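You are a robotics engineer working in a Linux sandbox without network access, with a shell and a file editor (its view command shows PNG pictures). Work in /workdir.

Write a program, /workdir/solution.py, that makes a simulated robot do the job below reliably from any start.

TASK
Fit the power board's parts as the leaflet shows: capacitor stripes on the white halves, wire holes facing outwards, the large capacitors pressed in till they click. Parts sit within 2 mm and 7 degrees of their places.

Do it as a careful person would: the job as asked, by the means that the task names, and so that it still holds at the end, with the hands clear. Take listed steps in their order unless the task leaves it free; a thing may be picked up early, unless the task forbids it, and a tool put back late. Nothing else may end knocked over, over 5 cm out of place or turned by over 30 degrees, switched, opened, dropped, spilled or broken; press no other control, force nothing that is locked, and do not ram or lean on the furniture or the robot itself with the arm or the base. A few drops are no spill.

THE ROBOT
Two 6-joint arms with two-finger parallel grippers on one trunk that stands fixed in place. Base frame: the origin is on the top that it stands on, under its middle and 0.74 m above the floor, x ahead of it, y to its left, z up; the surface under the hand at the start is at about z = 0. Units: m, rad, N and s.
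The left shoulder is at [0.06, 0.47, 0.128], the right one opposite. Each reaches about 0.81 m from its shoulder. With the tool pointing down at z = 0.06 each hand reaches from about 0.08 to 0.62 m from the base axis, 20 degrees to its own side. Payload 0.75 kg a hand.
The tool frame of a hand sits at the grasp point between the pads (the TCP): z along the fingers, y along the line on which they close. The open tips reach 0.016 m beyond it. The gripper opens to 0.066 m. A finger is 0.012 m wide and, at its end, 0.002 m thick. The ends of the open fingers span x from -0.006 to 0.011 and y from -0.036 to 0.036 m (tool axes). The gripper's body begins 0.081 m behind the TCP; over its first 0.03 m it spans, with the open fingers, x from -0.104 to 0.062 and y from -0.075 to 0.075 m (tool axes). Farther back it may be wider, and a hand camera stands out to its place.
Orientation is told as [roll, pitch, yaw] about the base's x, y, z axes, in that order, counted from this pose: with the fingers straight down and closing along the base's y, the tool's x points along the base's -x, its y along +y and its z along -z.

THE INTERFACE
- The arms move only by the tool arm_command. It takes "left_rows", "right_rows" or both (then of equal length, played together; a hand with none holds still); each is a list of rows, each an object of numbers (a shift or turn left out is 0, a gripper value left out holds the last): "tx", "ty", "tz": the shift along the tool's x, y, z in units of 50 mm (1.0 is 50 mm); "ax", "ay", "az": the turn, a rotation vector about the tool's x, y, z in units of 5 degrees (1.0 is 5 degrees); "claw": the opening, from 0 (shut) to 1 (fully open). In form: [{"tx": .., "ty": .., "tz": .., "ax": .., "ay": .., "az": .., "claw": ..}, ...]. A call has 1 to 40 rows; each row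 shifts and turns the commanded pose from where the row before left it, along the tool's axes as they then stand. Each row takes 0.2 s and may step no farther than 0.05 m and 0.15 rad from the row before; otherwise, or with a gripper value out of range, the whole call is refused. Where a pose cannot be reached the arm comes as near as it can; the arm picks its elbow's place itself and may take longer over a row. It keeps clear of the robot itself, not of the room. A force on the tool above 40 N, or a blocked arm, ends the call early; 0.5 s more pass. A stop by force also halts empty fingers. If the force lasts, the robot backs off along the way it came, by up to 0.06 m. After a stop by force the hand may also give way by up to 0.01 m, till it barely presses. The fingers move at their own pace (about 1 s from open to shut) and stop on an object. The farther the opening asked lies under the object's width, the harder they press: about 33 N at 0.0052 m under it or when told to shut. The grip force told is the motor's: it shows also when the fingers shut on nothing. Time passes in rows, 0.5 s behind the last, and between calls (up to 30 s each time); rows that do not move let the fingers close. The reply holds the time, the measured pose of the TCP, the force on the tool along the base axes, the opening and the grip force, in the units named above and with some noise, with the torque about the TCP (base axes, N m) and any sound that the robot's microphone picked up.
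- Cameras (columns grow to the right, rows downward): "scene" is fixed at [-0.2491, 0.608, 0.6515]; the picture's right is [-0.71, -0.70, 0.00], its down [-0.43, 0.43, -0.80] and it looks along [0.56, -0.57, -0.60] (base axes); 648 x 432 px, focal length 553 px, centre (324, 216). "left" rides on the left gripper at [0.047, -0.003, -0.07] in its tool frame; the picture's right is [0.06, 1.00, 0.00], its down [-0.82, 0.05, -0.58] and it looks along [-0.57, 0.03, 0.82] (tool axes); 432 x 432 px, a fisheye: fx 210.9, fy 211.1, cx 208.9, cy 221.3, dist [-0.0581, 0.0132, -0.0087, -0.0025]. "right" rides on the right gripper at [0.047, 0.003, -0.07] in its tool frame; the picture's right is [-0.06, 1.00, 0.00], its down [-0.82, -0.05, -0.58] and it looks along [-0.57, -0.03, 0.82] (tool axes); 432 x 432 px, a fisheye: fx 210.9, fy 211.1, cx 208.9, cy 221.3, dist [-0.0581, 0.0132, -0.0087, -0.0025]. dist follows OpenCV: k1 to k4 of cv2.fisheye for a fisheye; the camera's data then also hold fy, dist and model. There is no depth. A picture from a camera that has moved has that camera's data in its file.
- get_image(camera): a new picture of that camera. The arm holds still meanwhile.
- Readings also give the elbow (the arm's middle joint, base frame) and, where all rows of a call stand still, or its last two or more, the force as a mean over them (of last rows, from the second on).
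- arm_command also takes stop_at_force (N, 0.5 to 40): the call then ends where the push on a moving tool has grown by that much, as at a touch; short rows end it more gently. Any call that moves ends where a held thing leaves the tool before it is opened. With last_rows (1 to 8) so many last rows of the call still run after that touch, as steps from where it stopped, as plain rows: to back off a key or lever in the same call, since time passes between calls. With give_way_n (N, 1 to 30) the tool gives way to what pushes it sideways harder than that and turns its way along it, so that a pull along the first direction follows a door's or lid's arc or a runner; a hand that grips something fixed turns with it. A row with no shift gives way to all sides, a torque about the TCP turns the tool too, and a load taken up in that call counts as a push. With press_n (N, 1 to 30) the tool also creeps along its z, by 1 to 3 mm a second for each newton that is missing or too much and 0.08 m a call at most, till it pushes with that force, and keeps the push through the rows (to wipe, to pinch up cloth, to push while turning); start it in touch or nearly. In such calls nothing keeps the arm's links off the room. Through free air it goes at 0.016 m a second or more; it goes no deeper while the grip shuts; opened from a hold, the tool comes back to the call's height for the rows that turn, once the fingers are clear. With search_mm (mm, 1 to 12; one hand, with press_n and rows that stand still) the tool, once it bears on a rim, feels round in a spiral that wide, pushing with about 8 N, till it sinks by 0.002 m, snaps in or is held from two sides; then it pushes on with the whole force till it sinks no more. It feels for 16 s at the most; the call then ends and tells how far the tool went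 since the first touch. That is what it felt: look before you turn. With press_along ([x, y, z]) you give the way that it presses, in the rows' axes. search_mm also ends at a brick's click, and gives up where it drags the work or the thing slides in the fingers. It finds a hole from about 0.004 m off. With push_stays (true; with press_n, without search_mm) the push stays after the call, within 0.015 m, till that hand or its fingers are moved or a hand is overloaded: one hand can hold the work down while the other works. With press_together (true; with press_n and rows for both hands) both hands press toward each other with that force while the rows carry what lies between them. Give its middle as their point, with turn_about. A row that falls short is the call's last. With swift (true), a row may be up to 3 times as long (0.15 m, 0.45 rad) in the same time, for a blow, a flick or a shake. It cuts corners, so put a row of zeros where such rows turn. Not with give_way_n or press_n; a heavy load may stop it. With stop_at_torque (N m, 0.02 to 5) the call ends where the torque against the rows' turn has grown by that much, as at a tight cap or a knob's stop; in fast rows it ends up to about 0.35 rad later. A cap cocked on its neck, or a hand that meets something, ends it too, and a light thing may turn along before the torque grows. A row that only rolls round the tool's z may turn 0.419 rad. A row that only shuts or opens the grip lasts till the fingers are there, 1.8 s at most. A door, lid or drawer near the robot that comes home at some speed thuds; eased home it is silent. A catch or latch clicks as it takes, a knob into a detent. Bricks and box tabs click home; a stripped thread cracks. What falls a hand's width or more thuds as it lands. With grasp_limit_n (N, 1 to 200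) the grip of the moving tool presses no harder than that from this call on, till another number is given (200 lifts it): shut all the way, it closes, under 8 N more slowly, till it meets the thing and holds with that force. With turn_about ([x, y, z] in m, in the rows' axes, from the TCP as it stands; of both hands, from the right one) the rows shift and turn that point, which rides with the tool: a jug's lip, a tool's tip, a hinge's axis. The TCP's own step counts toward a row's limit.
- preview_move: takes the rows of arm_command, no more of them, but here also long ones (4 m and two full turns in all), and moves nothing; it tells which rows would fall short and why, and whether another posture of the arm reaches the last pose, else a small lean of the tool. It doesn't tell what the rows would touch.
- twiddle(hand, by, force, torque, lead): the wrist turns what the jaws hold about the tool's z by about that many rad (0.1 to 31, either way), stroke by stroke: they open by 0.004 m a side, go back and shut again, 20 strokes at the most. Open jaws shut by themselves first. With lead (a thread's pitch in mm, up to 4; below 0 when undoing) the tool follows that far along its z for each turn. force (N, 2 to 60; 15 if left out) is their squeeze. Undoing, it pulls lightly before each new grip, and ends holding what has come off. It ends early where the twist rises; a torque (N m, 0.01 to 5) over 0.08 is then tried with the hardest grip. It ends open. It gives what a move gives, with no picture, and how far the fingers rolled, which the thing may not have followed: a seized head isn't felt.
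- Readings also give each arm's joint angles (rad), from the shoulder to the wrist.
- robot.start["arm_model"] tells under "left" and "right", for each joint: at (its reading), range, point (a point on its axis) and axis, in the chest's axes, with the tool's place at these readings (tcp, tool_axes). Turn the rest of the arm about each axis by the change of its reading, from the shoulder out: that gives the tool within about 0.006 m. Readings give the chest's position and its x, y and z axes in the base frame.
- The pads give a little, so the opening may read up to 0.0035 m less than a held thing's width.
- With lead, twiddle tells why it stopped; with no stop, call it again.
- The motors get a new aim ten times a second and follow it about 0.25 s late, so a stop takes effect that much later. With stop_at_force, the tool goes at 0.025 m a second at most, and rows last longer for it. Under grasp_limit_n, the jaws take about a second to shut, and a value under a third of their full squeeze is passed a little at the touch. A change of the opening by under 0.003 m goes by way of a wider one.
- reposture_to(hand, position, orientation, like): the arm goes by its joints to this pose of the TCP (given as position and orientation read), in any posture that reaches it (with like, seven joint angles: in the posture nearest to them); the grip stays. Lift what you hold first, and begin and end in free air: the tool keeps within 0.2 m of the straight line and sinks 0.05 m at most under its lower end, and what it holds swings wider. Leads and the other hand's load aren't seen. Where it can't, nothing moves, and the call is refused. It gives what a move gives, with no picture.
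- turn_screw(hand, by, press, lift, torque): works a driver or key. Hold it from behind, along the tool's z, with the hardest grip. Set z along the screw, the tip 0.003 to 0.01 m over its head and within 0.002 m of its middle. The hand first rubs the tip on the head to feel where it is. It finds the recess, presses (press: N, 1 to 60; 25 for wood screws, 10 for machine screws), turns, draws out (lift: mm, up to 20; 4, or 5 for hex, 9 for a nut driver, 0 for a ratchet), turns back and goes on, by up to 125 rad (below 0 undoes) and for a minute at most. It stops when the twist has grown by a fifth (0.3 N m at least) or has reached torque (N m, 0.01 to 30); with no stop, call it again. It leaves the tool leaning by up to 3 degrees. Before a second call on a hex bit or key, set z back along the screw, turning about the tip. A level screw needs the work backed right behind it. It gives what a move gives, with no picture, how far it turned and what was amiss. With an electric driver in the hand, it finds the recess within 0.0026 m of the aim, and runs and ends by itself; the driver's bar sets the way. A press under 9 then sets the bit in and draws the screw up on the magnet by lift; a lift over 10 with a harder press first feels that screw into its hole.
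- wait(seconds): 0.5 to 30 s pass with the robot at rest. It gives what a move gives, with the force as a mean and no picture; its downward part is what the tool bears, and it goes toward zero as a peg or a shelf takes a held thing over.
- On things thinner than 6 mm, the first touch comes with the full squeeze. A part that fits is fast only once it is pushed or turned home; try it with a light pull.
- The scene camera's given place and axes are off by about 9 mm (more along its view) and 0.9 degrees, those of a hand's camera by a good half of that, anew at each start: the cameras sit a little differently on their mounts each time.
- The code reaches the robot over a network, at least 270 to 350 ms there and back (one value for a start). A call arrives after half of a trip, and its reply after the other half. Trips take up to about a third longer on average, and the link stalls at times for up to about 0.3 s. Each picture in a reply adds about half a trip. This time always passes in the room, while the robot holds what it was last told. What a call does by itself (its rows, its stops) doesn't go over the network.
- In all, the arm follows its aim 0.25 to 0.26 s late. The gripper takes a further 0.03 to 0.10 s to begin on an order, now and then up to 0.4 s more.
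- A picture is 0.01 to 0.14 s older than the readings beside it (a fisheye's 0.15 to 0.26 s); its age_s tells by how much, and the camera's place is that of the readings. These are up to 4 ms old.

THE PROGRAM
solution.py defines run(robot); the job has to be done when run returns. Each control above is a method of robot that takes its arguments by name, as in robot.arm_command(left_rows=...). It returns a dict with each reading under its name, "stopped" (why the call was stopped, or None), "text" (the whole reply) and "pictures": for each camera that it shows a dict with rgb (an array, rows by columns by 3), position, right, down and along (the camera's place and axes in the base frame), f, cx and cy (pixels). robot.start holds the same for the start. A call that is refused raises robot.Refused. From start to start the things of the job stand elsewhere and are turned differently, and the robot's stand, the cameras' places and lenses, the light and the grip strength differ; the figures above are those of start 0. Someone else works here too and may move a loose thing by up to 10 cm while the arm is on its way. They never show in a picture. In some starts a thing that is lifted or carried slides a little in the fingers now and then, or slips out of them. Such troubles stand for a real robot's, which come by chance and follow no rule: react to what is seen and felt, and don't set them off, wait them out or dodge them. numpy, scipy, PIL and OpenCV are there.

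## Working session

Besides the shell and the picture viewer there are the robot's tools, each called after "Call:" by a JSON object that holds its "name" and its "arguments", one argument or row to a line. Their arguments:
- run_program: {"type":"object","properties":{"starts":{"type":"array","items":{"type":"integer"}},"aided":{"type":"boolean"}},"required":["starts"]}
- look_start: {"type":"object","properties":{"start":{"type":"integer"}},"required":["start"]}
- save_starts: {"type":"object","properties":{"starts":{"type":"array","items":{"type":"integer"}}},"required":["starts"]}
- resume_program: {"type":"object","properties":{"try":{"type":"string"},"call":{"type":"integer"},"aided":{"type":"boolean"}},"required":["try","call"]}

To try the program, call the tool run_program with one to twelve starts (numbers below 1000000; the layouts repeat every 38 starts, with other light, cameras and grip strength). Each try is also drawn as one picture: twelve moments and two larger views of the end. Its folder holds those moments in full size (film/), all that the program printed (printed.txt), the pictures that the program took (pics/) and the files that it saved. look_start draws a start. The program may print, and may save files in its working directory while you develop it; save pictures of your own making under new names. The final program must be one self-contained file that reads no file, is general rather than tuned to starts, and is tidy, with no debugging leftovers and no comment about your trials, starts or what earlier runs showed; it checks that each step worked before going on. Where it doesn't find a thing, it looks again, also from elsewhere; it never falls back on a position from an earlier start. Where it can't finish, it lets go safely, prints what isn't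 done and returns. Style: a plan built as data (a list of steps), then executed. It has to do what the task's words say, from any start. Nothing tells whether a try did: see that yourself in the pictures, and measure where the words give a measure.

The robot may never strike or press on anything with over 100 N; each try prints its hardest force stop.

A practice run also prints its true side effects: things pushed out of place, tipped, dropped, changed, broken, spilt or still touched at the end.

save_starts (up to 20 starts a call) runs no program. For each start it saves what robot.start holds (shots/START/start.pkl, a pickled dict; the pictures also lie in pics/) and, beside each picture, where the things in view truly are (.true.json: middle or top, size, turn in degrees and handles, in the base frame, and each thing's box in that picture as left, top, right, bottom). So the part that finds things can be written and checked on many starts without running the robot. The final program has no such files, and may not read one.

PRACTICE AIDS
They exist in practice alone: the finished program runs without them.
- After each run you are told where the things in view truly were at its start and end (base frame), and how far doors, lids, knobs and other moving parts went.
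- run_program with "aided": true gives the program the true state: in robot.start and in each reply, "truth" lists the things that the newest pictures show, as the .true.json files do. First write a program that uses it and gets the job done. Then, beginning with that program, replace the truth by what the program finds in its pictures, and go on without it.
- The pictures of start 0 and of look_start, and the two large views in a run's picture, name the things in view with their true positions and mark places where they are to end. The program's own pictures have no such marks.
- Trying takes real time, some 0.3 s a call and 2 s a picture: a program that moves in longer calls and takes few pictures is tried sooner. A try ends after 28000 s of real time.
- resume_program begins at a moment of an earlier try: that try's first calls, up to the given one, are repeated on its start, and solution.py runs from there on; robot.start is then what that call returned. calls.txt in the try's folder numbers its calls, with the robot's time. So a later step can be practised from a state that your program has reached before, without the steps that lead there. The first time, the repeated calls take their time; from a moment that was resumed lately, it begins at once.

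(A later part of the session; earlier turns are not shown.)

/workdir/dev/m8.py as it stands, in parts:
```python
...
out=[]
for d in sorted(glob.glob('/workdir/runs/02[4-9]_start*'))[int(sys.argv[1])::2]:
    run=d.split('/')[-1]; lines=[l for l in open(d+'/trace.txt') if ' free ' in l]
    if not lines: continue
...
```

```bash
cd /workdir/dev; sed -i 's#02\[4-9\]_start\*#0[23][0-9]_start*#' m8.py; sed -i "s#run=d.split('/')\[-1\]; lines#run=d.split('/')[-1]\n    if run<'024': continue\n    lines#" m8.py; (timeout 200 python m8.py 0 > ../tmp/f0.txt 2>&1 &  timeout 200 python m8.py 1 > ../tmp/f1.txt 2>&1; wait); cat ../tmp/f0.txt ../tmp/f1.txt | sort -n | cut -c1-120
```

```text
-0.19 half -0.02 ride 0.46 diff -0.65 024 5 power  dz 12 246 free False -0.20 block [(10, 7), (19, 9)]
-0.19 half -0.08 ride 0.70 diff -0.89 024 4 heat s dz 13 447 free False -0.25 block [(28, 41), (36, 43)]
0.03 half 0.13 ride 0.36 diff -0.34 024 4 heat s dz 12 484 free False 0.04 block [(28, 42), (36, 43)]
0.04 half 0.29 ride 0.93 diff -0.89 024 19 buzzer dz 9 243 free False 0.04 block [(8, 1), (13, 3)]
0.10 half 0.16 ride 0.62 diff -0.52 030 42 heat s dz 12 1658 free False 0.10/0.61 block [None, None] opening 11.9
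0.11 half 0.47 ride 0.85 diff -0.74 030 42 heat s dz 10 1643 free False 0.09/0.85 block [None, None] opening 12.2
0.13 half 0.30 ride 0.71 diff -0.57 024 4 heat s dz 11 325 free False 0.14 block [(29, 42), (36, 42)]
0.15 half 0.26 ride 0.42 diff -0.27 025 13 film c dz 7 273 free False 0.15 block [(6, 0), (10, 2)]
0.18 half 0.28 ride 0.62 diff -0.44 030 42 heat s dz 10 2038 free False 0.25/0.64 block [None, None] opening 38.9
0.19 half 0.29 ride 0.79 diff -0.60 030 42 heat s dz 11 1669 free False 0.19/0.79 block [None, None] opening 11.6
0.21 half 0.46 ride 0.80 diff -0.59 030 42 heat s dz 6 1847 free False 0.18/0.81 block [None, None] opening 13.0
0.25 half 0.42 ride 0.71 diff -0.46 028 4 heat s dz 11 313 free False 0.26 block [(25, 34), (32, 34)]
0.29 half 0.53 ride 0.71 diff -0.42 030 42 heat s dz 11 1825 free False 0.29/0.71 block [None, None] opening 13.0
0.30 half 0.41 ride 0.63 diff -0.33 030 42 heat s dz 3 1869 free False 0.30/0.63 block [None, None] opening 12.4
0.31 half 0.75 ride 0.39 diff -0.08 030 42 heat s dz 11 2046 free True 0.41/0.40 block [None, None] opening 35.1
0.32 half 0.40 ride 0.86 diff -0.54 024 4 heat s dz 10 466 free False 0.32 block [(23, 27), (29, 27)]
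0.33 half 0.39 ride 0.71 diff -0.38 024 4 heat s dz 11 344 free False 0.34 block [(26, 35), (32, 34)]
0.34 half 0.74 ride 0.96 diff -0.62 030 57 buzzer dz 8 345 free False 0.33/0.96 block [None, None] opening 17.8
0.38 half 0.43 ride 0.65 diff -0.27 030 42 heat s dz 4 1893 free False 0.37/0.66 block [None, None] opening 13.0
0.39 half 0.35 ride 0.63 diff -0.24 030 42 heat s dz 11 1625 free False 0.39/0.62 block [None, None] opening 13.5
0.40 half 0.34 ride 0.66 diff -0.26 030 42 heat s dz 3 1908 free False 0.39/0.66 block [None, None] opening 12.4
0.45 half -0.13 ride 0.52 diff -0.07 029 6 large  dz 11 2589 free True 0.45 block [(6, 0), (6, 0)]
0.53 half 0.35 ride 0.45 diff 0.08 024 20 buzzer dz 13 241 free False 0.53 block [(9, 2), (6, 0)]
0.54 half 0.20 ride 0.63 diff -0.09 024 0 large  dz 11 431 free False 0.55 block [(6, 0), (6, 0)]
0.55 half 0.68 ride 0.92 diff -0.37 029 4 heat s dz 12 1408 free True 0.53 block [None, None] opening 13.0
0.57 half 0.27 ride 0.63 diff -0.06 024 0 large  dz 10 473 free False 0.57 block [(6, 0), (6, 0)]
0.59 half 0.44 ride 0.45 diff 0.14 028 35 heat s dz 10 306 free True 0.67 block [None, None] opening 12.3
0.59 half 0.45 ride 0.60 diff -0.02 024 0 large  dz 12 452 free False 0.58 block [(6, 0), (6, 0)]
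0.60 half 0.53 ride 0.68 diff -0.08 024 0 large  dz 10 492 free True 0.60 block [(6, 0), (6, 0)]
0.64 half 0.19 ride 0.29 diff 0.35 029 30 large  dz 12 2255 free True 0.65 block [(6, 0), (6, 0)]
0.66 half 0.54 ride 0.47 diff 0.19 029 6 film c dz 12 238 free True 0.65 block [(6, 0), (6, 0)]
0.69 half 0.47 ride 0.81 diff -0.12 025 4 large  dz 11 1813 free True 0.69 block [(6, 0), (6, 0)]
0.73 half 0.32 ride 0.62 diff 0.10 029 0 large  dz 13 3235 free True 0.73 block [(6, 0), (6, 0)]
0.75 half 0.04 ride 0.17 diff 0.57 029 4 large  dz 11 2015 free True 0.74 block [(6, 0), (6, 0)]
0.75 half 0.35 ride 0.26 diff 0.49 025 2 small  dz 12 1365 free True 0.72 block [(6, 0), (6, 0)]
0.77 half -0.06 ride 0.22 diff 0.55 029 9 large  dz 12 1718 free True 0.78 block [(6, 0), (6, 0)]
0.77 half 0.41 ride 0.61 diff 0.16 024 6 film c dz 15 241 free True 0.78 block [(6, 0), (6, 0)]
0.77 half 0.54 ride 0.29 diff 0.48 029 0 large  dz 10 3352 free True 0.76 block [(6, 0), (6, 0)]
0.78 half -0.14 ride 0.24 diff 0.54 024 34 large  dz 11 242 free True 0.78 block [(6, 0), (6, 0)]
0.78 half 0.03 ride -0.04 diff 0.82 025 5 small  dz 11 1296 free True 0.80 block [(6, 0), (6, 0)]
0.78 half 0.46 ride 0.24 diff 0.54 024 4 large  dz 10 539 free True 0.69 block [(6, 0), (6, 0)]
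0.84 half 0.07 ride 0.09 diff 0.76 025 12 power  dz 11 1997 free True 0.84 block [(6, 0), (6, 0)]
0.84 half 0.13 ride -0.10 diff 0.95 029 29 screw  dz 11 474 free True 0.83 block [(6, 0), (6, 0)]
0.84 half 0.17 ride -0.14 diff 0.98 029 24 choke dz 12 736 free True 0.77 block [(6, 0), (6, 0)]
0.84 half 0.80 ride 0.71 diff 0.13 024 0 large  dz 10 320 free True 0.83 block [(6, 0), (6, 0)]
0.86 half 0.01 ride -0.02 diff 0.88 024 20 large  dz 11 358 free True 0.86 block [(6, 0), (6, 0)]
0.87 half 0.09 ride 0.09 diff 0.79 030 53 small  dz 12 1111 free True 0.88/0.09 block [None, None] opening 14.4
0.88 half 0.21 ride 0.14 diff 0.74 029 29 transf dz 10 1359 free True 0.88 block [(6, 0), (6, 0)]
0.88 half 0.58 ride 0.55 diff 0.33 029 2 power  dz 11 1664 free True 0.87 block [(6, 0), (6, 0)]
0.88 half 0.59 ride 0.57 diff 0.31 029 30 buzzer dz 11 424 free True 0.83 block [(6, 0), (6, 0)]
0.88 half 0.60 ride 0.47 diff 0.40 024 19 large  dz 11 351 free True 0.88 block [(6, 0), (6, 0)]
0.90 half -0.10 ride -0.01 diff 0.91 029 27 transf dz 11 1299 free True 0.90 block [(6, 0), (6, 0)]
0.90 half 0.49 ride 0.16 diff 0.74 029 6 buzzer dz 11 342 free True 0.89 block [(6, 0), (6, 0)]
0.90 half 0.66 ride 0.59 diff 0.31 029 36 large  dz 10 2407 free True 0.91 block [(6, 0), (6, 0)]
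0.90 half 0.83 ride 0.80 diff 0.11 030 42 large  dz 12 3168 free True 0.89/0.80 block [None, None] opening 23.5
0.90 half 0.84 ride 0.74 diff 0.16 024 0 screw  dz 12 238 free True 0.94 block [(6, 0), (6, 0)]
0.91 half 0.27 ride 0.20 diff 0.71 029 9 power  dz 11 1196 free True 0.90 block [(6, 0), (6, 0)]
0.91 half 0.51 ride 0.02 diff 0.89 024 2 power  dz 10 233 free True 0.89 block [(6, 0), (6, 0)]
0.91 half 0.77 ride 0.38 diff 0.53 025 2 power  dz 10 1568 free True 0.91 block [(6, 0), (6, 0)]
0.92 half 0.37 ride 0.10 diff 0.82 030 57 buzzer dz 10 378 free True 0.92/0.10 block [None, None] opening 16.6
0.92 half 0.48 ride 0.12 diff 0.81 024 6 buzzer dz 12 341 free True 0.92 block [(6, 0), (6, 0)]
0.92 half 0.81 ride 0.62 diff 0.30 029 0 screw  dz 10 1773 free True 0.96 block [(6, 0), (6, 0)]
0.93 half -0.08 ride -0.01 diff 0.94 030 49 large  dz 14 1736 free True 0.93/-0.01 block [None, None] opening 23.5
0.93 half 0.58 ride 0.40 diff 0.53 030 57 large  dz 10 1783 free True 0.94/0.40 block [None, None] opening 24.1
0.93 half 0.84 ride 0.65 diff 0.29 029 2 small  dz 10 1213 free True 0.91 block [(6, 0), (6, 0)]
0.94 half 0.39 ride 0.11 diff 0.83 029 6 small  dz 13 1619 free True 0.94 block [(6, 0), (6, 0)]
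0.95 half 0.48 ride 0.22 diff 0.73 030 42 film c dz 11 243 free True 0.95/0.22 block [None, None] opening 9.7
0.95 half 0.73 ride 0.40 diff 0.55 025 1 power  dz 10 1244 free True 0.95 block [(6, 0), (6, 0)]
0.96 half -0.00 ride -0.26 diff 1.22 025 5 power  dz 11 1932 free True 0.97 block [(6, 0), (6, 0)]
0.96 half 0.45 ride 0.35 diff 0.62 024 20 buzzer dz 11 259 free True 0.96 block [(6, 0), (6, 0)]
0.96 half 0.59 ride -0.07 diff 1.03 029 14 screw  dz 11 857 free True 0.96 block [(6, 0), (6, 0)]
0.97 half 0.29 ride -0.04 diff 1.01 024 19 buzzer dz 9 262 free True 0.96 block [(6, 0), (6, 0)]
0.97 half 0.48 ride 0.36 diff 0.61 024 4 film c dz 11 236 free True 0.97 block [(6, 0), (6, 0)]
0.97 half 0.68 ride 0.22 diff 0.75 029 1 power  dz 9 1986 free True 0.97 block [(6, 0), (6, 0)]
0.98 half 0.35 ride -0.08 diff 1.05 024 5 power  dz 12 264 free True 0.97 block [(6, 0), (6, 0)]
0.98 half 0.35 ride 0.20 diff 0.78 025 13 film c dz 11 292 free True 0.98 block [(6, 0), (6, 0)]
0.98 half 0.47 ride 0.29 diff 0.69 029 4 film c dz 11 239 free True 0.98 block [(6, 0), (6, 0)]
0.98 half 0.48 ride 0.37 diff 0.61 025 4 film c dz 11 238 free True 0.98 block [(6, 0), (6, 0)]
```

```bash
cd /workdir; cat src/45_models.py src/47_fit.py
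```

```text
# ---------------------------------------------------------------- what the parts look like

PIN_LENGTH = 6.0
PIN_DEPTH = PIN_LENGTH * MM
AXES = np.eye(3)
ROUND = np.array([rz(a) for a in np.arange(24) * 15 * DEG])
CUBE = np.array([R for R in (AXES[list(order)] * signs for order in itertools.permutations(range(3))
                             for signs in itertools.product((1, -1), repeat=3)) if np.linalg.det(R) > 0])
FOLD, CONTOUR, MARK, PIN = range(4)

# Each colour beside the table's grey: mean and scatter of log brightness, log red/green and
# log blue/green, and how much it tells when it is found.
COLOURS = {
    "yellow": ((0.0, 0.14, -0.8), (0.6, 0.12, 0.35), 1.0),
    "sky": ((-0.25, -0.42, 0.22), (0.55, 0.22, 0.12), 1.0),
    "blue": ((-0.45, -0.35, 0.42), (0.55, 0.24, 0.2), 1.0),
    "purple": ((-0.45, 0.38, 0.68), (0.55, 0.25, 0.35), 1.0),
    "copper": ((-0.9, 0.58, -0.55), (0.65, 0.28, 0.33), 1.0),
    "black": ((-1.4, 0.04, 0.0), (0.72, 0.2, 0.14), 0.7),
    "cream": ((0.3, 0.035, -0.075), (0.6, 0.07, 0.06), 0.3),
    "label": ((0.4, 0.02, -0.01), (0.35, 0.1, 0.1), 0.3),
    "pale": ((0.1, 0.02, -0.02), (0.45, 0.12, 0.12), 0.4),
    "silver": ((0.05, 0.0, 0.0), (0.6, 0.1, 0.1), 0.4),
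    "bright": ((0.55, 0.03, -0.06), (0.26, 0.08, 0.08), 0.0),
    "pink": ((0.15, 0.23, 0.0), (0.5, 0.075, 0.07), 0.0),
    "steel blue": ((0.05, -0.14, 0.12), (0.5, 0.055, 0.06), 0.0),
    "socket": ((-0.4, -0.03, 0.02), (1.1, 0.17, 0.11), 1.0),
}


def spread_over(low, high, spacing):
    """The middles of about equal pieces of a span."""
    count = max(1, round((high - low) / spacing))
    return low + (np.arange(count) + 0.5) * (high - low) / count


class Model:
    """A thing's edges and coloured surfaces, put together in mm from boxes, drums, marks and pins."""

    def __init__(self, spacing=3.0):
        self.spacing = spacing
        self.boxes, self.drums, self.lines, self.spots = [], [], [], []

    def line(self, points, directions, lengths, normals, sort):
        """Adds edge points between faces with these two normals."""
        rows = np.zeros((len(points), 14))
        rows[:, :3], rows[:, 3:6], rows[:, 6:9], rows[:, 9:12] = points, directions, *normals
        rows[:, 12], rows[:, 13] = lengths, sort
        self.lines.append(rows)

    def edge(self, start, end, normals, sort=MARK):
        start, end = np.array(start, float), np.array(end, float)
        length = np.linalg.norm(end - start)
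        shares = spread_over(0, length, self.spacing / (1 + (sort == PIN))) / length
        self.line(start + shares[:, None] * (end - start), unit(end - start), length / len(shares), normals, sort)

    def circle(self, radius, z, rises, x=0.0):
        """Adds a round edge between two faces whose normals rise by these angles (degrees)."""
        angles = spread_over(0, 2 * np.pi, min(self.spacing / radius, 0.8))
        out = np.c_[np.cos(angles), np.sin(angles), 0 * angles]
        normals = [out * np.cos(rise * DEG) + UP * np.sin(rise * DEG) for rise in rises]
        self.line(out * radius + (x, 0, z), np.cross(UP, out), 2 * np.pi * radius / len(out), normals,
                  MARK if rises[0] == rises[1] else FOLD)

    def surface(self, points, normals, area, colour):
        self.spots += [[*p, *n, area / len(points), colour] for p, n in zip(*np.broadcast_arrays(points, normals))]

    def paint(self, covered, colour):
        for spot in self.spots:
            if covered(np.array(spot[:3]), np.array(spot[3:6])):
                spot[7] = colour

    def box(self, x, y, z, colour):
        spans = np.array([x, y, z], float)
        self.boxes.append(spans)
        for a, b, c in ((0, 1, 2), (1, 2, 0), (2, 0, 1)):
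            for i, j in itertools.product((0, 1), repeat=2):
                corner = AXES[a] * spans[a, i] + AXES[b] * spans[b, j]
                self.edge(*(corner + AXES[c] * end for end in spans[c]), (AXES[a] * (2 * i - 1), AXES[b] * (2 * j - 1)), FOLD)
            grid = [AXES[b] * u + AXES[c] * v for u in spread_over(*spans[b], self.spacing)
                    for v in spread_over(*spans[c], self.spacing)]
            for i in (0, 1):
                area = np.ptp(spans[b]) * np.ptp(spans[c])
                self.surface(np.array(grid) + AXES[a] * spans[a, i], AXES[a] * (2 * i - 1), area, colour)
        return self

    def drum(self, radius, z, colour, bevel=0.0):
        self.drums.append((radius, *z))
        out = ROUND[:, :, 0]
        for height in spread_over(*z, self.spacing):
            self.surface(out * radius + UP * height, out, 2 * np.pi * radius * np.ptp(z) / len(spread_over(*z, self.spacing)), colour)
        for height, facing in zip(z, (-1, 1)):
            self.circle(radius - bevel, height, (90 * facing, 45 * facing * bool(bevel)))
            if bevel:
                self.circle(radius, height - bevel * facing, (45 * facing, 0))
            self.surface(UP[None] * height, UP * facing, np.pi * 1.5 ** 2, colour)
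            for r in spread_over(1.5, radius, self.spacing):
                self.surface(out[::1 if r > 5 else 3] * r + UP * height, UP * facing, 2 * np.pi * r * self.spacing, colour)
        return self

    def patch(self, x, y, z, facing, colour):
        """A rectangular mark on a face: one of the three spans is a single number."""
        spans = np.array([np.broadcast_to(span, 2) for span in (x, y, z)], float)
        a = np.argmin(np.ptp(spans, axis=1))
        b, c, normal = (a + 1) % 3, (a + 2) % 3, AXES[a] * facing
        corners = [AXES[a] * spans[a, 0] + AXES[b] * spans[b, i] + AXES[c] * spans[c, j]
                   for i, j in ((0, 0), (1, 0), (1, 1), (0, 1))]
        for start, end in zip(corners, corners[1:] + corners[:1]):
            self.edge(start, end, (normal, normal))
        self.paint(lambda p, n: n @ normal > 0.9 and np.all((p > spans[:, 0] - 0.6) & (p < spans[:, 1] + 0.6)), None)
        grid = [AXES[a] * spans[a, 0] + AXES[b] * u + AXES[c] * v
                for u in spread_over(*spans[b], self.spacing) for v in spread_over(*spans[c], self.spacing)]
        self.surface(np.array(grid), normal, np.ptp(spans[b]) * np.ptp(spans[c]), colour)
        return self

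    def dot(self, radius, z, colour, x=0.0):
        """A round mark on a top face."""
        self.circle(radius, z, (90, 90), x)
        self.paint(lambda p, n: n[2] > 0.9 and np.linalg.norm(p - (x, 0, z)) < radius + 0.4, colour)
        return self

    def stripe(self, radii, z, bevel, degrees, colour):
        """A stripe up a drum's +x side and over its shoulder."""
        for out in (rz(sign * degrees * DEG)[:, 0] for sign in (-1, 1)):
            self.edge(*(out * radii[1] + UP * height for height in (z[0], z[1] - bevel)), (out, out))
            self.edge(*(out * radius + UP * z[1] for radius in (radii[0], radii[1] - bevel)), (UP, UP))
        self.paint(lambda p, n: p[2] > z[0] and p[0] > np.cos(degrees * DEG) * np.hypot(p[0], p[1]), colour)
        return self

    def pins(self, places):
        for x, y in places:
            self.edge((x, y, -0.5), (x, y, 0.5 - PIN_LENGTH), (0 * UP, 0 * UP), PIN)
        return self

    @cached_property
    def edges(self):
        """Points, directions, the two faces' normals, lengths and sorts, without buried points."""
        rows = np.vstack(self.lines)
        rows = rows[~self.covered(rows[:, :3] + 0.6 * (rows[:, 6:9] + rows[:, 9:12]), 0 * UP)].astype(np.float32)
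        return rows[:, :3], rows[:, 3:6], rows[:, 6:9], rows[:, 9:12], rows[:, 12], rows[:, 13].astype(int)

    @cached_property
    def faces(self):
        """The surfaces' points, normals, areas and colour numbers, without buried points."""
        rows = np.array([spot[:7] + [list(COLOURS).index(spot[7])] for spot in self.spots if spot[7]], np.float32)
        rows = rows[~self.covered(rows[:, :3] + 0.6 * rows[:, 3:6], 0 * UP)]
        return rows[:, :3], rows[:, 3:6], rows[:, 6], rows[:, 7].astype(int)

    def covered(self, points, ways):
        """Whether the ways that start at these points pass through the thing."""
        ways = np.where(abs(ways) < 1e-6, np.float32(1e-6), ways)
        hit = False
        for spans in self.boxes:
            near, far = ((spans[:, i].astype(np.float32) + inset - points) / ways for i, inset in ((0, 0.3), (1, -0.3)))
            low, high = np.minimum(near, far), np.maximum(near, far)
            enter = np.maximum(np.maximum(low[..., 0], low[..., 1]), np.maximum(low[..., 2], 0))
            hit = hit | (enter < np.minimum(np.minimum(high[..., 0], high[..., 1]), np.minimum(high[..., 2], 1)))
        (x, y, z), (u, v, w) = np.moveaxis(points, -1, 0), np.moveaxis(ways, -1, 0)
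        for radius, bottom, top in self.drums:
            speed = u * u + v * v
            nearest = -(x * u + y * v) / speed
            half = np.sqrt(np.maximum(nearest ** 2 - (x * x + y * y - (radius - 0.3) ** 2) / speed, 0))
            near, far = (bottom + 0.3 - z) / w, (top - 0.3 - z) / w
            enter = np.maximum(np.maximum(nearest - half, np.minimum(near, far)), 0)
            hit = hit | (enter < np.minimum(np.minimum(nearest + half, np.maximum(near, far)), 1))
        return hit

    def outline(self, eyes):
        """The edges as seen from these eyes (mm): points, directions, lengths, sorts, and which are in sight."""
        points, directions, first, second, lengths, sorts = self.edges
        grazing = np.linalg.norm(eyes, axis=1)[:, None] * np.where(sorts == MARK, 0.22, 0.06)
        first, second = (eyes @ n.T > (points * n).sum(1) + grazing for n in (first, second))
        points, directions, lengths = [np.broadcast_to(points, (len(eyes), *points.shape))], [directions], [lengths]
        facing, sorts = [first | second | (sorts == PIN)], [sorts + (first != second)]
        for radius, bottom, top in self.drums:
            heights = spread_over(bottom, top, self.spacing)
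            half = np.arccos(np.minimum(radius / np.maximum(np.hypot(eyes[:, 0], eyes[:, 1]), 1e-6), 1))
            angles = np.repeat(np.arctan2(eyes[:, 1], eyes[:, 0])[:, None] + half[:, None] * [-1, 1], len(heights), 1)
            ring = np.broadcast_arrays(radius * np.cos(angles), radius * np.sin(angles), np.tile(heights, 2))
            points.append(np.stack(ring, -1).astype(np.float32))
            directions.append(np.tile(UP, (2 * len(heights), 1)))
            lengths.append(np.full(2 * len(heights), (top - bottom) / len(heights)))
            facing.append(np.broadcast_to(half[:, None] > 0, angles.shape))
            sorts.append(np.full(angles.shape, CONTOUR))
        points = np.concatenate(points, 1)
        seen = np.concatenate(facing, 1) & ~self.covered(points, eyes[:, None] - points)
        return points, np.concatenate(directions), np.concatenate(lengths), np.concatenate(sorts, 1), seen


def capacitor(radius, height, colour):
    bevel, lid = 0.076 * radius, 0.682 * radius
    model = Model().drum(radius, (0, height), colour, bevel).stripe((lid, radius), (3.5, height), bevel, 29, "pale")
    return model.dot(lid, height, "silver")


def terminal():
    model = Model(2.5).box((-11.4, 11.4), (-5.8, 5.8), (0, 16.8), "sky")
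    for x in (-7.62, 0, 7.62):
        model.dot(2.5, 16.8, None, x).patch((x - 2.1, x + 2.1), -5.8, (3.3, 9.7), -1, "socket")
    return model


def heat_sink():
    model = Model(4).box((-17, 17), (-1.6, 1.6), (0, 37.6), "black").box((-8, 8), (-6.3, -1.6), (2.4, 22.4), "black")
    for x in (-16.8, -13.5, -10.2, 10.2, 13.5, 16.8):
        model.box((x - 0.6, x + 0.6), (-6.3, 6.3), (0, 37.6), "black")
    for rows in model.lines:
        between_fins = (abs(rows[:, 0]) > 9) & (abs(rows[:, 0]) < 17.3)
        rows[between_fins, 12] *= 0.3
    return model.patch((-2.2, 2.2), -6.3, (14.3, 18.7), -1, "silver")


def transformer():
    model = Model(4).box((-20.1, 20.1), (-17.1, 17.1), (0, 21.8), "blue").box((-13.4, 13.4), (-15, 15), (21.8, 27.9), "blue")
    return model.patch((-10.9, 10.9), (-12.4, 12.4), 27.9, 1, "label").patch((-19.3, -15), (-13.4, 13.4), 21.8, 1, "yellow")


MODELS = {
    "film capacitor": Model().box((-13, 13), (-5.3, 5.3), (0, 18.9), "yellow"),
    "buzzer": Model(2.5).drum(8.8, (0, 13.7), "black").dot(1.5, 13.7, "silver"),
    "screw terminal": terminal(),
    "choke": Model().drum(9.9, (0, 3), "black").drum(9.2, (3, 19), "copper").drum(9.9, (19, 21.9), "black"),
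    "small capacitor": capacitor(7.9, 24.7, "purple"),
    "power relay": Model().box((-6.4, 6.4), (-14.5, 14.5), (0, 24.8), "cream").patch((-5.1, 5.1), (9, 12.6), 24.8, 1, "black"),
    "transformer": transformer(),
    "heat sink": heat_sink(),
    "large capacitor": capacitor(12.4, 39.7, "black"),
}


# ---------------------------------------------------------------- fitting models to pictures

DIRECTIONS = 8
TELLING = np.array([telling for _, _, telling in COLOURS.values()])


def likeness(tint, colour, lenience=1):
    """How well each pixel matches a colour, from 0 to 1."""
    mean, scatter = np.array(COLOURS[colour][:2], np.float32)
    away = (((tint - mean) / (scatter * lenience)) ** 2).sum(-1)
    return 1 / (1 + away * away * away / 20)


def turns(vectors):
    """The rotation matrices of many rotation vectors."""
    angle = np.maximum(np.linalg.norm(vectors, axis=-1), 1e-9)[:, None, None]
    K = np.cross(AXES, vectors[:, None]) / angle
    return AXES + np.sin(angle) * K + (1 - np.cos(angle)) * K @ K


def slopes(image):
    return cv2.Scharr(image, -1, 1, 0) / 32, cv2.Scharr(image, -1, 0, 1) / 32


def crests(strength, across, level, least, allowed=True):
    """Where a strength peaks across its line: x, y, the normal, and a weight from 0 to 1."""
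    least = np.maximum(least * level, 2.2 * np.percentile(strength, 30))
    y, x = np.nonzero((strength > least) & allowed)
    normal = np.c_[np.cos(across[y, x]), np.sin(across[y, x])]
    places, peak = np.c_[x, y], strength[y, x]
    before, after = sample(strength, places - normal), sample(strength, places + normal)
    places = places + normal * ((before - after) / np.minimum(before - 2 * peak + after, -1e-9) / 2)[:, None]
    return np.c_[places, normal, peak ** 2 / (peak ** 2 + (1.5 * least[y, x]) ** 2)][(peak >= before) & (peak > after)]


def edges_and_lines(rgb):
    """A picture's edge points and the points of its thin lines, as crests tells them."""
    level = cv2.GaussianBlur(rgb.mean(-1), (0, 0), 2) + 30
    gx, gy = slopes(cv2.GaussianBlur(rgb, (0, 0), 0.9))
    xx, xy, yy = ((a * b).mean(-1) for a, b in ((gx, gx), (gx, gy), (gy, gy)))
    edges = crests(np.sqrt((xx + yy + np.hypot(xx - yy, 2 * xy)) / 2), np.arctan2(2 * xy, xx - yy) / 2, level, 0.01)
    gx, gy = slopes(cv2.GaussianBlur(rgb.mean(-1), (0, 0), 1.1))
    (xx, xy), (_, yy) = slopes(gx), slopes(gy)
    bend = (abs(xx + yy) + np.hypot(xx - yy, 2 * xy)) / 2
    across = np.arctan2(2 * xy, xx - yy) / 2 + np.pi / 2 * (xx + yy < 0)
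    return edges, crests(bend, across, level, 0.003, np.hypot(gx, gy) < 1.3 * bend)


class Glimpse:
    """The piece of a picture around one place, redrawn without the lens' bend, with its features and colours.

    All is told in one frame: that of the room, or that of a tool. The picture may have slid
    by about `slide`. If it is `swayed`, its camera shares an unknown shift with other glimpses.
    Colours need `lenience` where the hand shades them or the board tints them.
    """

    def __init__(self, view, centre, radius, slide, frame=np.eye(4), swayed=False, blockers=Solids(), lenience=1):
        camera = inverse(frame) @ view.pose
        self.eye, self.sway, self.slide = camera[:3, 3], swayed * frame[:3, :3].T, slide
        self.distance = np.linalg.norm(centre - self.eye)
        along = (centre - self.eye) / self.distance
        right = unit(np.cross(camera[:3, 1], along))
        self.axes = np.stack([right, np.cross(along, right), along], 1)
        self.focal = 1.25 * view.focal[0]
        self.half = int(min(self.focal * radius / self.distance, 170))
        grid = np.arange(-self.half, self.half + 1) / self.focal
        rays = unit(np.stack(np.broadcast_arrays(grid, grid[:, None], 1.0), -1)) @ self.axes.T
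        uv = view.pixels(self.eye + rays, camera).astype(np.float32)
        self.rgb = cv2.remap(view.rgb.astype(np.float32), uv, None, cv2.INTER_CUBIC).clip(0, 255)
        tint = tints(cv2.GaussianBlur(self.rgb, (0, 0), 0.8), view.grey)
        self.matches = np.stack([telling * likeness(tint, colour, lenience) + likeness(tint, colour, max(lenience, 1.5)) - 1
                                 for colour, telling in zip(COLOURS, TELLING.tolist())])
        coarse = rays[::3, ::3]
        blockers = (view.blockers + blockers).at(inverse(frame))
        depth = blockers.in_cone(self.eye, along, 1.5 * self.half / self.focal).first_hit(self.eye, coarse.reshape(-1, 3))
        depth = np.minimum(depth.reshape(coarse.shape[:2]), 9) * view.shows(uv[::3, ::3])
        depth[[0, -1]] = depth[:, [0, -1]] = 0
        self.depth = cv2.erode(depth, np.ones((2, 2)), anchor=(0, 0)) / MM
        edges, lines = edges_and_lines(self.rgb)
        self.features = np.vstack([[[1e4, 1e4, 1, 0, 0]], edges, lines]).astype(np.float32)
        self.nearest = np.stack(self._lookups(edges, 1) + self._lookups(lines, 1 + len(edges)))

    def _lookups(self, features, first):
        """For each direction and pixel, the number of the nearest feature that runs about that way."""
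        size, maps = 2 * self.half + 1, []
        x, y = np.rint(features[:, :2]).clip(0, size - 1).astype(int).T
        for angle in np.arange(DIRECTIONS) * np.pi / DIRECTIONS:
            chosen = np.nonzero(abs(features[:, 2:4] @ [np.cos(angle), np.sin(angle)]) > np.cos(27 * DEG))[0]
            numbers = np.zeros((size, size), np.int32)
            numbers[y[chosen], x[chosen]] = chosen + first
            labels = cv2.distanceTransformWithLabels((numbers == 0).astype(np.uint8), cv2.DIST_L2, 3,
                                                     labelType=cv2.DIST_LABEL_PIXEL)[1]
            maps.append(np.r_[0, numbers[numbers > 0]].astype(np.int32)[labels])
        return maps

    def closeness(self, reach):
        """For each direction and pixel, how near and strong a feature is, from 0 to 1."""
        x, y, _, _, weight = self.features.T
        steps = np.arange(2 * self.half + 1, dtype=np.float32)
        squared = (x[self.nearest] - steps) ** 2 + (y[self.nearest] - steps[:, None]) ** 2
        return weight[self.nearest] / (1 + squared / reach ** 2) ** 2

    def project(self, X):
        """The pixels of points in the view's axes (mm), and whether nothing blocks them."""
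        uv = X[..., :2] * (self.focal / np.maximum(X[..., 2:], 1)) + self.half
        cells = uv.clip(0, 2 * self.half).astype(int) // 3
        return uv, self.depth[cells[..., 1], cells[..., 0]] > np.sqrt((X * X).sum(-1)) - 1.5

    def edge_points(self, model, R, eyes):
        """The edge points in sight, for the model's turns into this view and the eye's places in the model's
        frame: the guess's number, the place, the pixel, the normal, the lookup, the length and the sort."""
        points, directions, lengths, sorts, seen = model.outline(eyes)
        X = (points - eyes[:, None]) @ R.transpose(0, 2, 1)
        uv, free = self.project(X)
        h, n = np.nonzero(seen & free)
        X, T, sorts = X[h, n], (directions.astype(np.float32) @ R.transpose(0, 2, 1))[h, n], sorts[h, n]
        run = T[:, :2] - X[:, :2] / X[:, 2:] * T[:, 2:]
        short = np.hypot(run[:, 0], run[:, 1]) + 1e-6
        normal = np.c_[-run[:, 1], run[:, 0]] / short[:, None]
        sector = np.rint(np.arctan2(normal[:, 1], normal[:, 0]) * DIRECTIONS / np.pi).astype(int) % DIRECTIONS
        return h, X, uv[h, n], normal, sector + DIRECTIONS * (sorts == PIN), lengths[n] * short * self.focal / X[:, 2], sorts

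    def pair(self, uv, normal, lookup):
        """Pairs edge points with features: the miss across the edge, the whole distance, and a weight."""
        x, y = np.rint(uv).astype(int).T
        feature = self.features[self.nearest[lookup, y, x]]
        way = feature[:, :2] - uv
        miss = (way * normal).sum(1)
        distance = np.maximum(abs(miss), np.hypot(way[:, 0], way[:, 1]) - 0.8)
        return miss, distance, feature[:, 4] * (normal * feature[:, 2:4]).sum(1) ** 8

    def surface_points(self, model, R, eyes):
        """The surface points in sight: the guess's number, the pixel, the colour and the area."""
        points, normals, areas, colours = model.faces
        facing = eyes @ normals.T - (points * normals).sum(1)
        h, n = np.nonzero(facing > 0)
        ways = eyes[h] - points[n]
        X = -np.einsum("pij,pj->pi", R[h], ways)
        uv, free = self.project(X)
        free &= ~model.covered(points[n], ways)
        h, n = h[free], n[free]
        return h, uv[free], colours[n], areas[n] * facing[h, n] * self.focal ** 2 / X[free, 2] ** 3


class Fits:
    """Many guesses at one part's pose, which are drawn towards the edges in some glimpses.

    A guess has these unknowns: a turn and a shift, the cameras' common sway, and each picture's slide.
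    """

    AREA_WORTH = 0.12
    SCANT = 100.0
    PULL = np.array([0.5, 1.0, 1.0, 1.5])
    WORTH = np.array([0.8, 1.0, 1.5, 3.0])
    EXPECTED = np.array([0.25, 0.4, 0.35, 0.15])

    def __init__(self, kind, glimpses, R, centre, doubt, sway=2 * MM):
        """Doubt tells how far the turns about and the shifts along the frame's axes may be off."""
        self.kind, self.glimpses, self.R = kind, glimpses, np.array(R, float).reshape(-1, 3, 3)
        count = len(self.R)
        others = np.r_[[sway] * 3, np.repeat([glimpse.slide for glimpse in glimpses], 2)]
        self.firmness = np.c_[np.broadcast_to(doubt, (count, 6)), np.tile(others, (count, 1))] ** -2.0
        self.centre, self.strayed = np.broadcast_to(centre, (count, 3)).copy(), np.zeros_like(self.firmness)
        self.bonus, self.score, self.share, self.outlined = np.zeros((4, count))

    def keep(self, index):
        for name in ("R", "centre", "firmness", "strayed", "bonus", "score", "share", "outlined"):
            setattr(self, name, getattr(self, name)[index])
        return self

    def vary(self, changes):
        """Replaces each guess by copies of it that are turned in their own axes."""
        count = len(self.R)
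        self.keep(np.repeat(np.arange(count), len(changes)))
        self.R = self.R @ np.tile(changes, (count, 1, 1))
        return self

    def shake(self, copies, angle, distance):
        """Replaces each guess by itself and by copies that are a little off, as far as the doubts allow.

        Swayed cameras go along with the shift in z, since they can't tell it from their own.
        """
        count = len(self.R)
        self.keep(np.repeat(np.arange(count), copies))
        spread = np.minimum(np.r_[[angle] * 3, np.ones(3) * distance], self.firmness[:, :6] ** -0.5)
        steps = np.random.default_rng(0).normal(size=spread.shape) * spread * (np.arange(count * copies) % copies > 0)[:, None]
        self.strayed[:, 9:] *= ~steps.any(1)[:, None]
        return self._move(np.c_[steps, steps[:, 5:] * self.glimpses[-1].sway[2], 0 * self.strayed[:, 9:]])

    def _move(self, steps):
        self.R, self.centre, self.strayed = turns(steps[:, :3]) @ self.R, self.centre + steps[:, 3:6], self.strayed + steps
        return self

    def pose(self, i=0):
        return pose(self.R[i], self.centre[i] - self.R[i] @ self.kind.middle)

    def stance(self, number):
        """The guesses as one glimpse sees them: model, turns and the eye's places in the model's frame (mm)."""
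        glimpse, slid = self.glimpses[number], self.strayed[:, 9 + 2 * number:11 + 2 * number]
        way = glimpse.eye + self.strayed[:, 6:9] @ glimpse.sway.T - slid @ glimpse.axes[:, :2].T - self.centre
        eyes = (np.einsum("hij,hi->hj", self.R, way) + self.kind.middle) / MM
        return self.kind.model, (glimpse.axes.T @ self.R).astype(np.float32), eyes.astype(np.float32)

    def scan(self, shifts, count):
        """Moves each guess by the one of these shifts that suits it best, and keeps that many guesses."""
        guesses = len(self.R)
        score = self.bonus[:, None] - ((self.strayed[:, None, 3:6] + shifts) ** 2 * self.firmness[:, None, 3:6]).sum(-1)
        for number, glimpse in enumerate(self.glimpses):
            slid = np.rint(shifts @ glimpse.axes[:, :2] * glimpse.focal / glimpse.distance).astype(int)
            rim = abs(slid).max() + 1
            maps = np.concatenate([glimpse.closeness(4.0 * 0.14 / glimpse.distance), glimpse.matches])
            maps = np.pad(maps, ((0, 0), (rim, rim), (rim, rim)))
            steps = np.array([1, maps.shape[2]])
            h, _, uv, _, lookup, length, sort = glimpse.edge_points(*self.stance(number))
            g, spots, colour, area = glimpse.surface_points(*self.stance(number))
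            score -= np.bincount(h, length * (self.WORTH * self.EXPECTED)[sort], guesses)[:, None]
            places = (np.rint(np.vstack([uv, spots])).astype(int) + rim) @ steps + np.r_[lookup, colour + 2 * DIRECTIONS] * maps[0].size
            worth = np.r_[length * self.WORTH[sort], area * self.AREA_WORTH].astype(np.float32)
            table = csr_array((worth, (np.r_[h, g], places)), (guesses, maps.size))
            score += np.stack([table @ np.roll(maps.ravel(), -step) for step in slid @ steps], 1)
        steps = np.zeros_like(self.strayed)
        steps[:, 3:6] = shifts[score.argmax(1)]
        return self._move(steps).keep(np.argsort(-score.max(1))[:count])

    def draw(self, *reaches):
        """One step for each reach: the distance in pixels up to which a feature pulls."""
        count, size = self.strayed.shape
        damping = np.diag(np.r_[[0.25] * 3, [0.006] * (size - 3)] ** -2.0)
        for reach in reaches:
            A, b = self.firmness[:, :, None] * np.eye(size), -self.firmness * self.strayed
            for number, glimpse in enumerate(self.glimpses):
                model, R, eyes = self.stance(number)
                h, X, uv, normal, lookup, length, sort = glimpse.edge_points(model, R, eyes)
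                miss, distance, weight = glimpse.pair(uv, normal, lookup)
                slope = np.c_[normal, -(normal * X[:, :2]).sum(1) / X[:, 2]] * (glimpse.focal / X[:, 2:] / MM)
                lever = X * MM - np.einsum("hij,hj->hi", R, self.kind.middle - eyes * MM)[h]
                push, twist = slope @ glimpse.axes.T, np.cross(lever, slope) @ glimpse.axes.T
                weight = weight * length * self.PULL[sort] / (1 + (distance / reach) ** 2) ** 2
                rows = np.zeros((count, np.bincount(h, minlength=1).max() + 1, 12))
                rows[h, np.arange(len(h)) - np.searchsorted(h, h)] = (
                    np.c_[twist, push, -push @ glimpse.sway, slope[:, :2], miss] * (np.sqrt(weight / 6) / max(reach / 2, 0.6))[:, None])
                product, used = rows.transpose(0, 2, 1) @ rows, np.r_[:9, 9 + 2 * number:11 + 2 * number]
                A[:, used[:, None], used] += product[:, :11, :11]
                b[:, used] += product[:, :11, 11]
            self._move(np.linalg.solve(A + damping, b[..., None])[..., 0])
        return self

    def rank(self, reach, count):
        """Scores the guesses and keeps that many of the best, leaving out those that are alike."""
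        score, most = self.bonus - (self.firmness * self.strayed ** 2).sum(1), self.SCANT
        shown, edges = 0, 1.0
        for number, glimpse in enumerate(self.glimpses):
            h, _, uv, normal, lookup, length, sort = glimpse.edge_points(*self.stance(number))
            _, distance, weight = glimpse.pair(uv, normal, lookup)
            found, length = weight * np.exp(-(distance / reach) ** 2), length * self.WORTH[sort]
            score = score + np.bincount(h, length * (found - self.EXPECTED[sort]), len(score))
            most = most + np.bincount(h, length * (1 - self.EXPECTED[sort]), len(score))
            shown, edges = shown + np.bincount(h, length * found, len(score)), edges + np.bincount(h, length, len(score))
            h, uv, colour, area = glimpse.surface_points(*self.stance(number))
            x, y = np.rint(uv).astype(int).T
            score = score + self.AREA_WORTH * np.bincount(h, area * glimpse.matches[colour, y, x], len(score))
            most = most + self.AREA_WORTH * np.bincount(h, area * TELLING[colour], len(score))
        self.score, self.share, self.outlined, kept = score, score / most, shown / edges, []
        for i in np.argsort(-score):
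            turned, away = np.einsum("hij,ij->h", self.R[kept], self.R[i]), abs(self.centre[kept] - self.centre[i])
            if not ((turned > 2.98) & (away.max(1, initial=0) < 0.002)).any():
                kept.append(i)
            if len(kept) == count:
                break
        return self.keep(kept)
```

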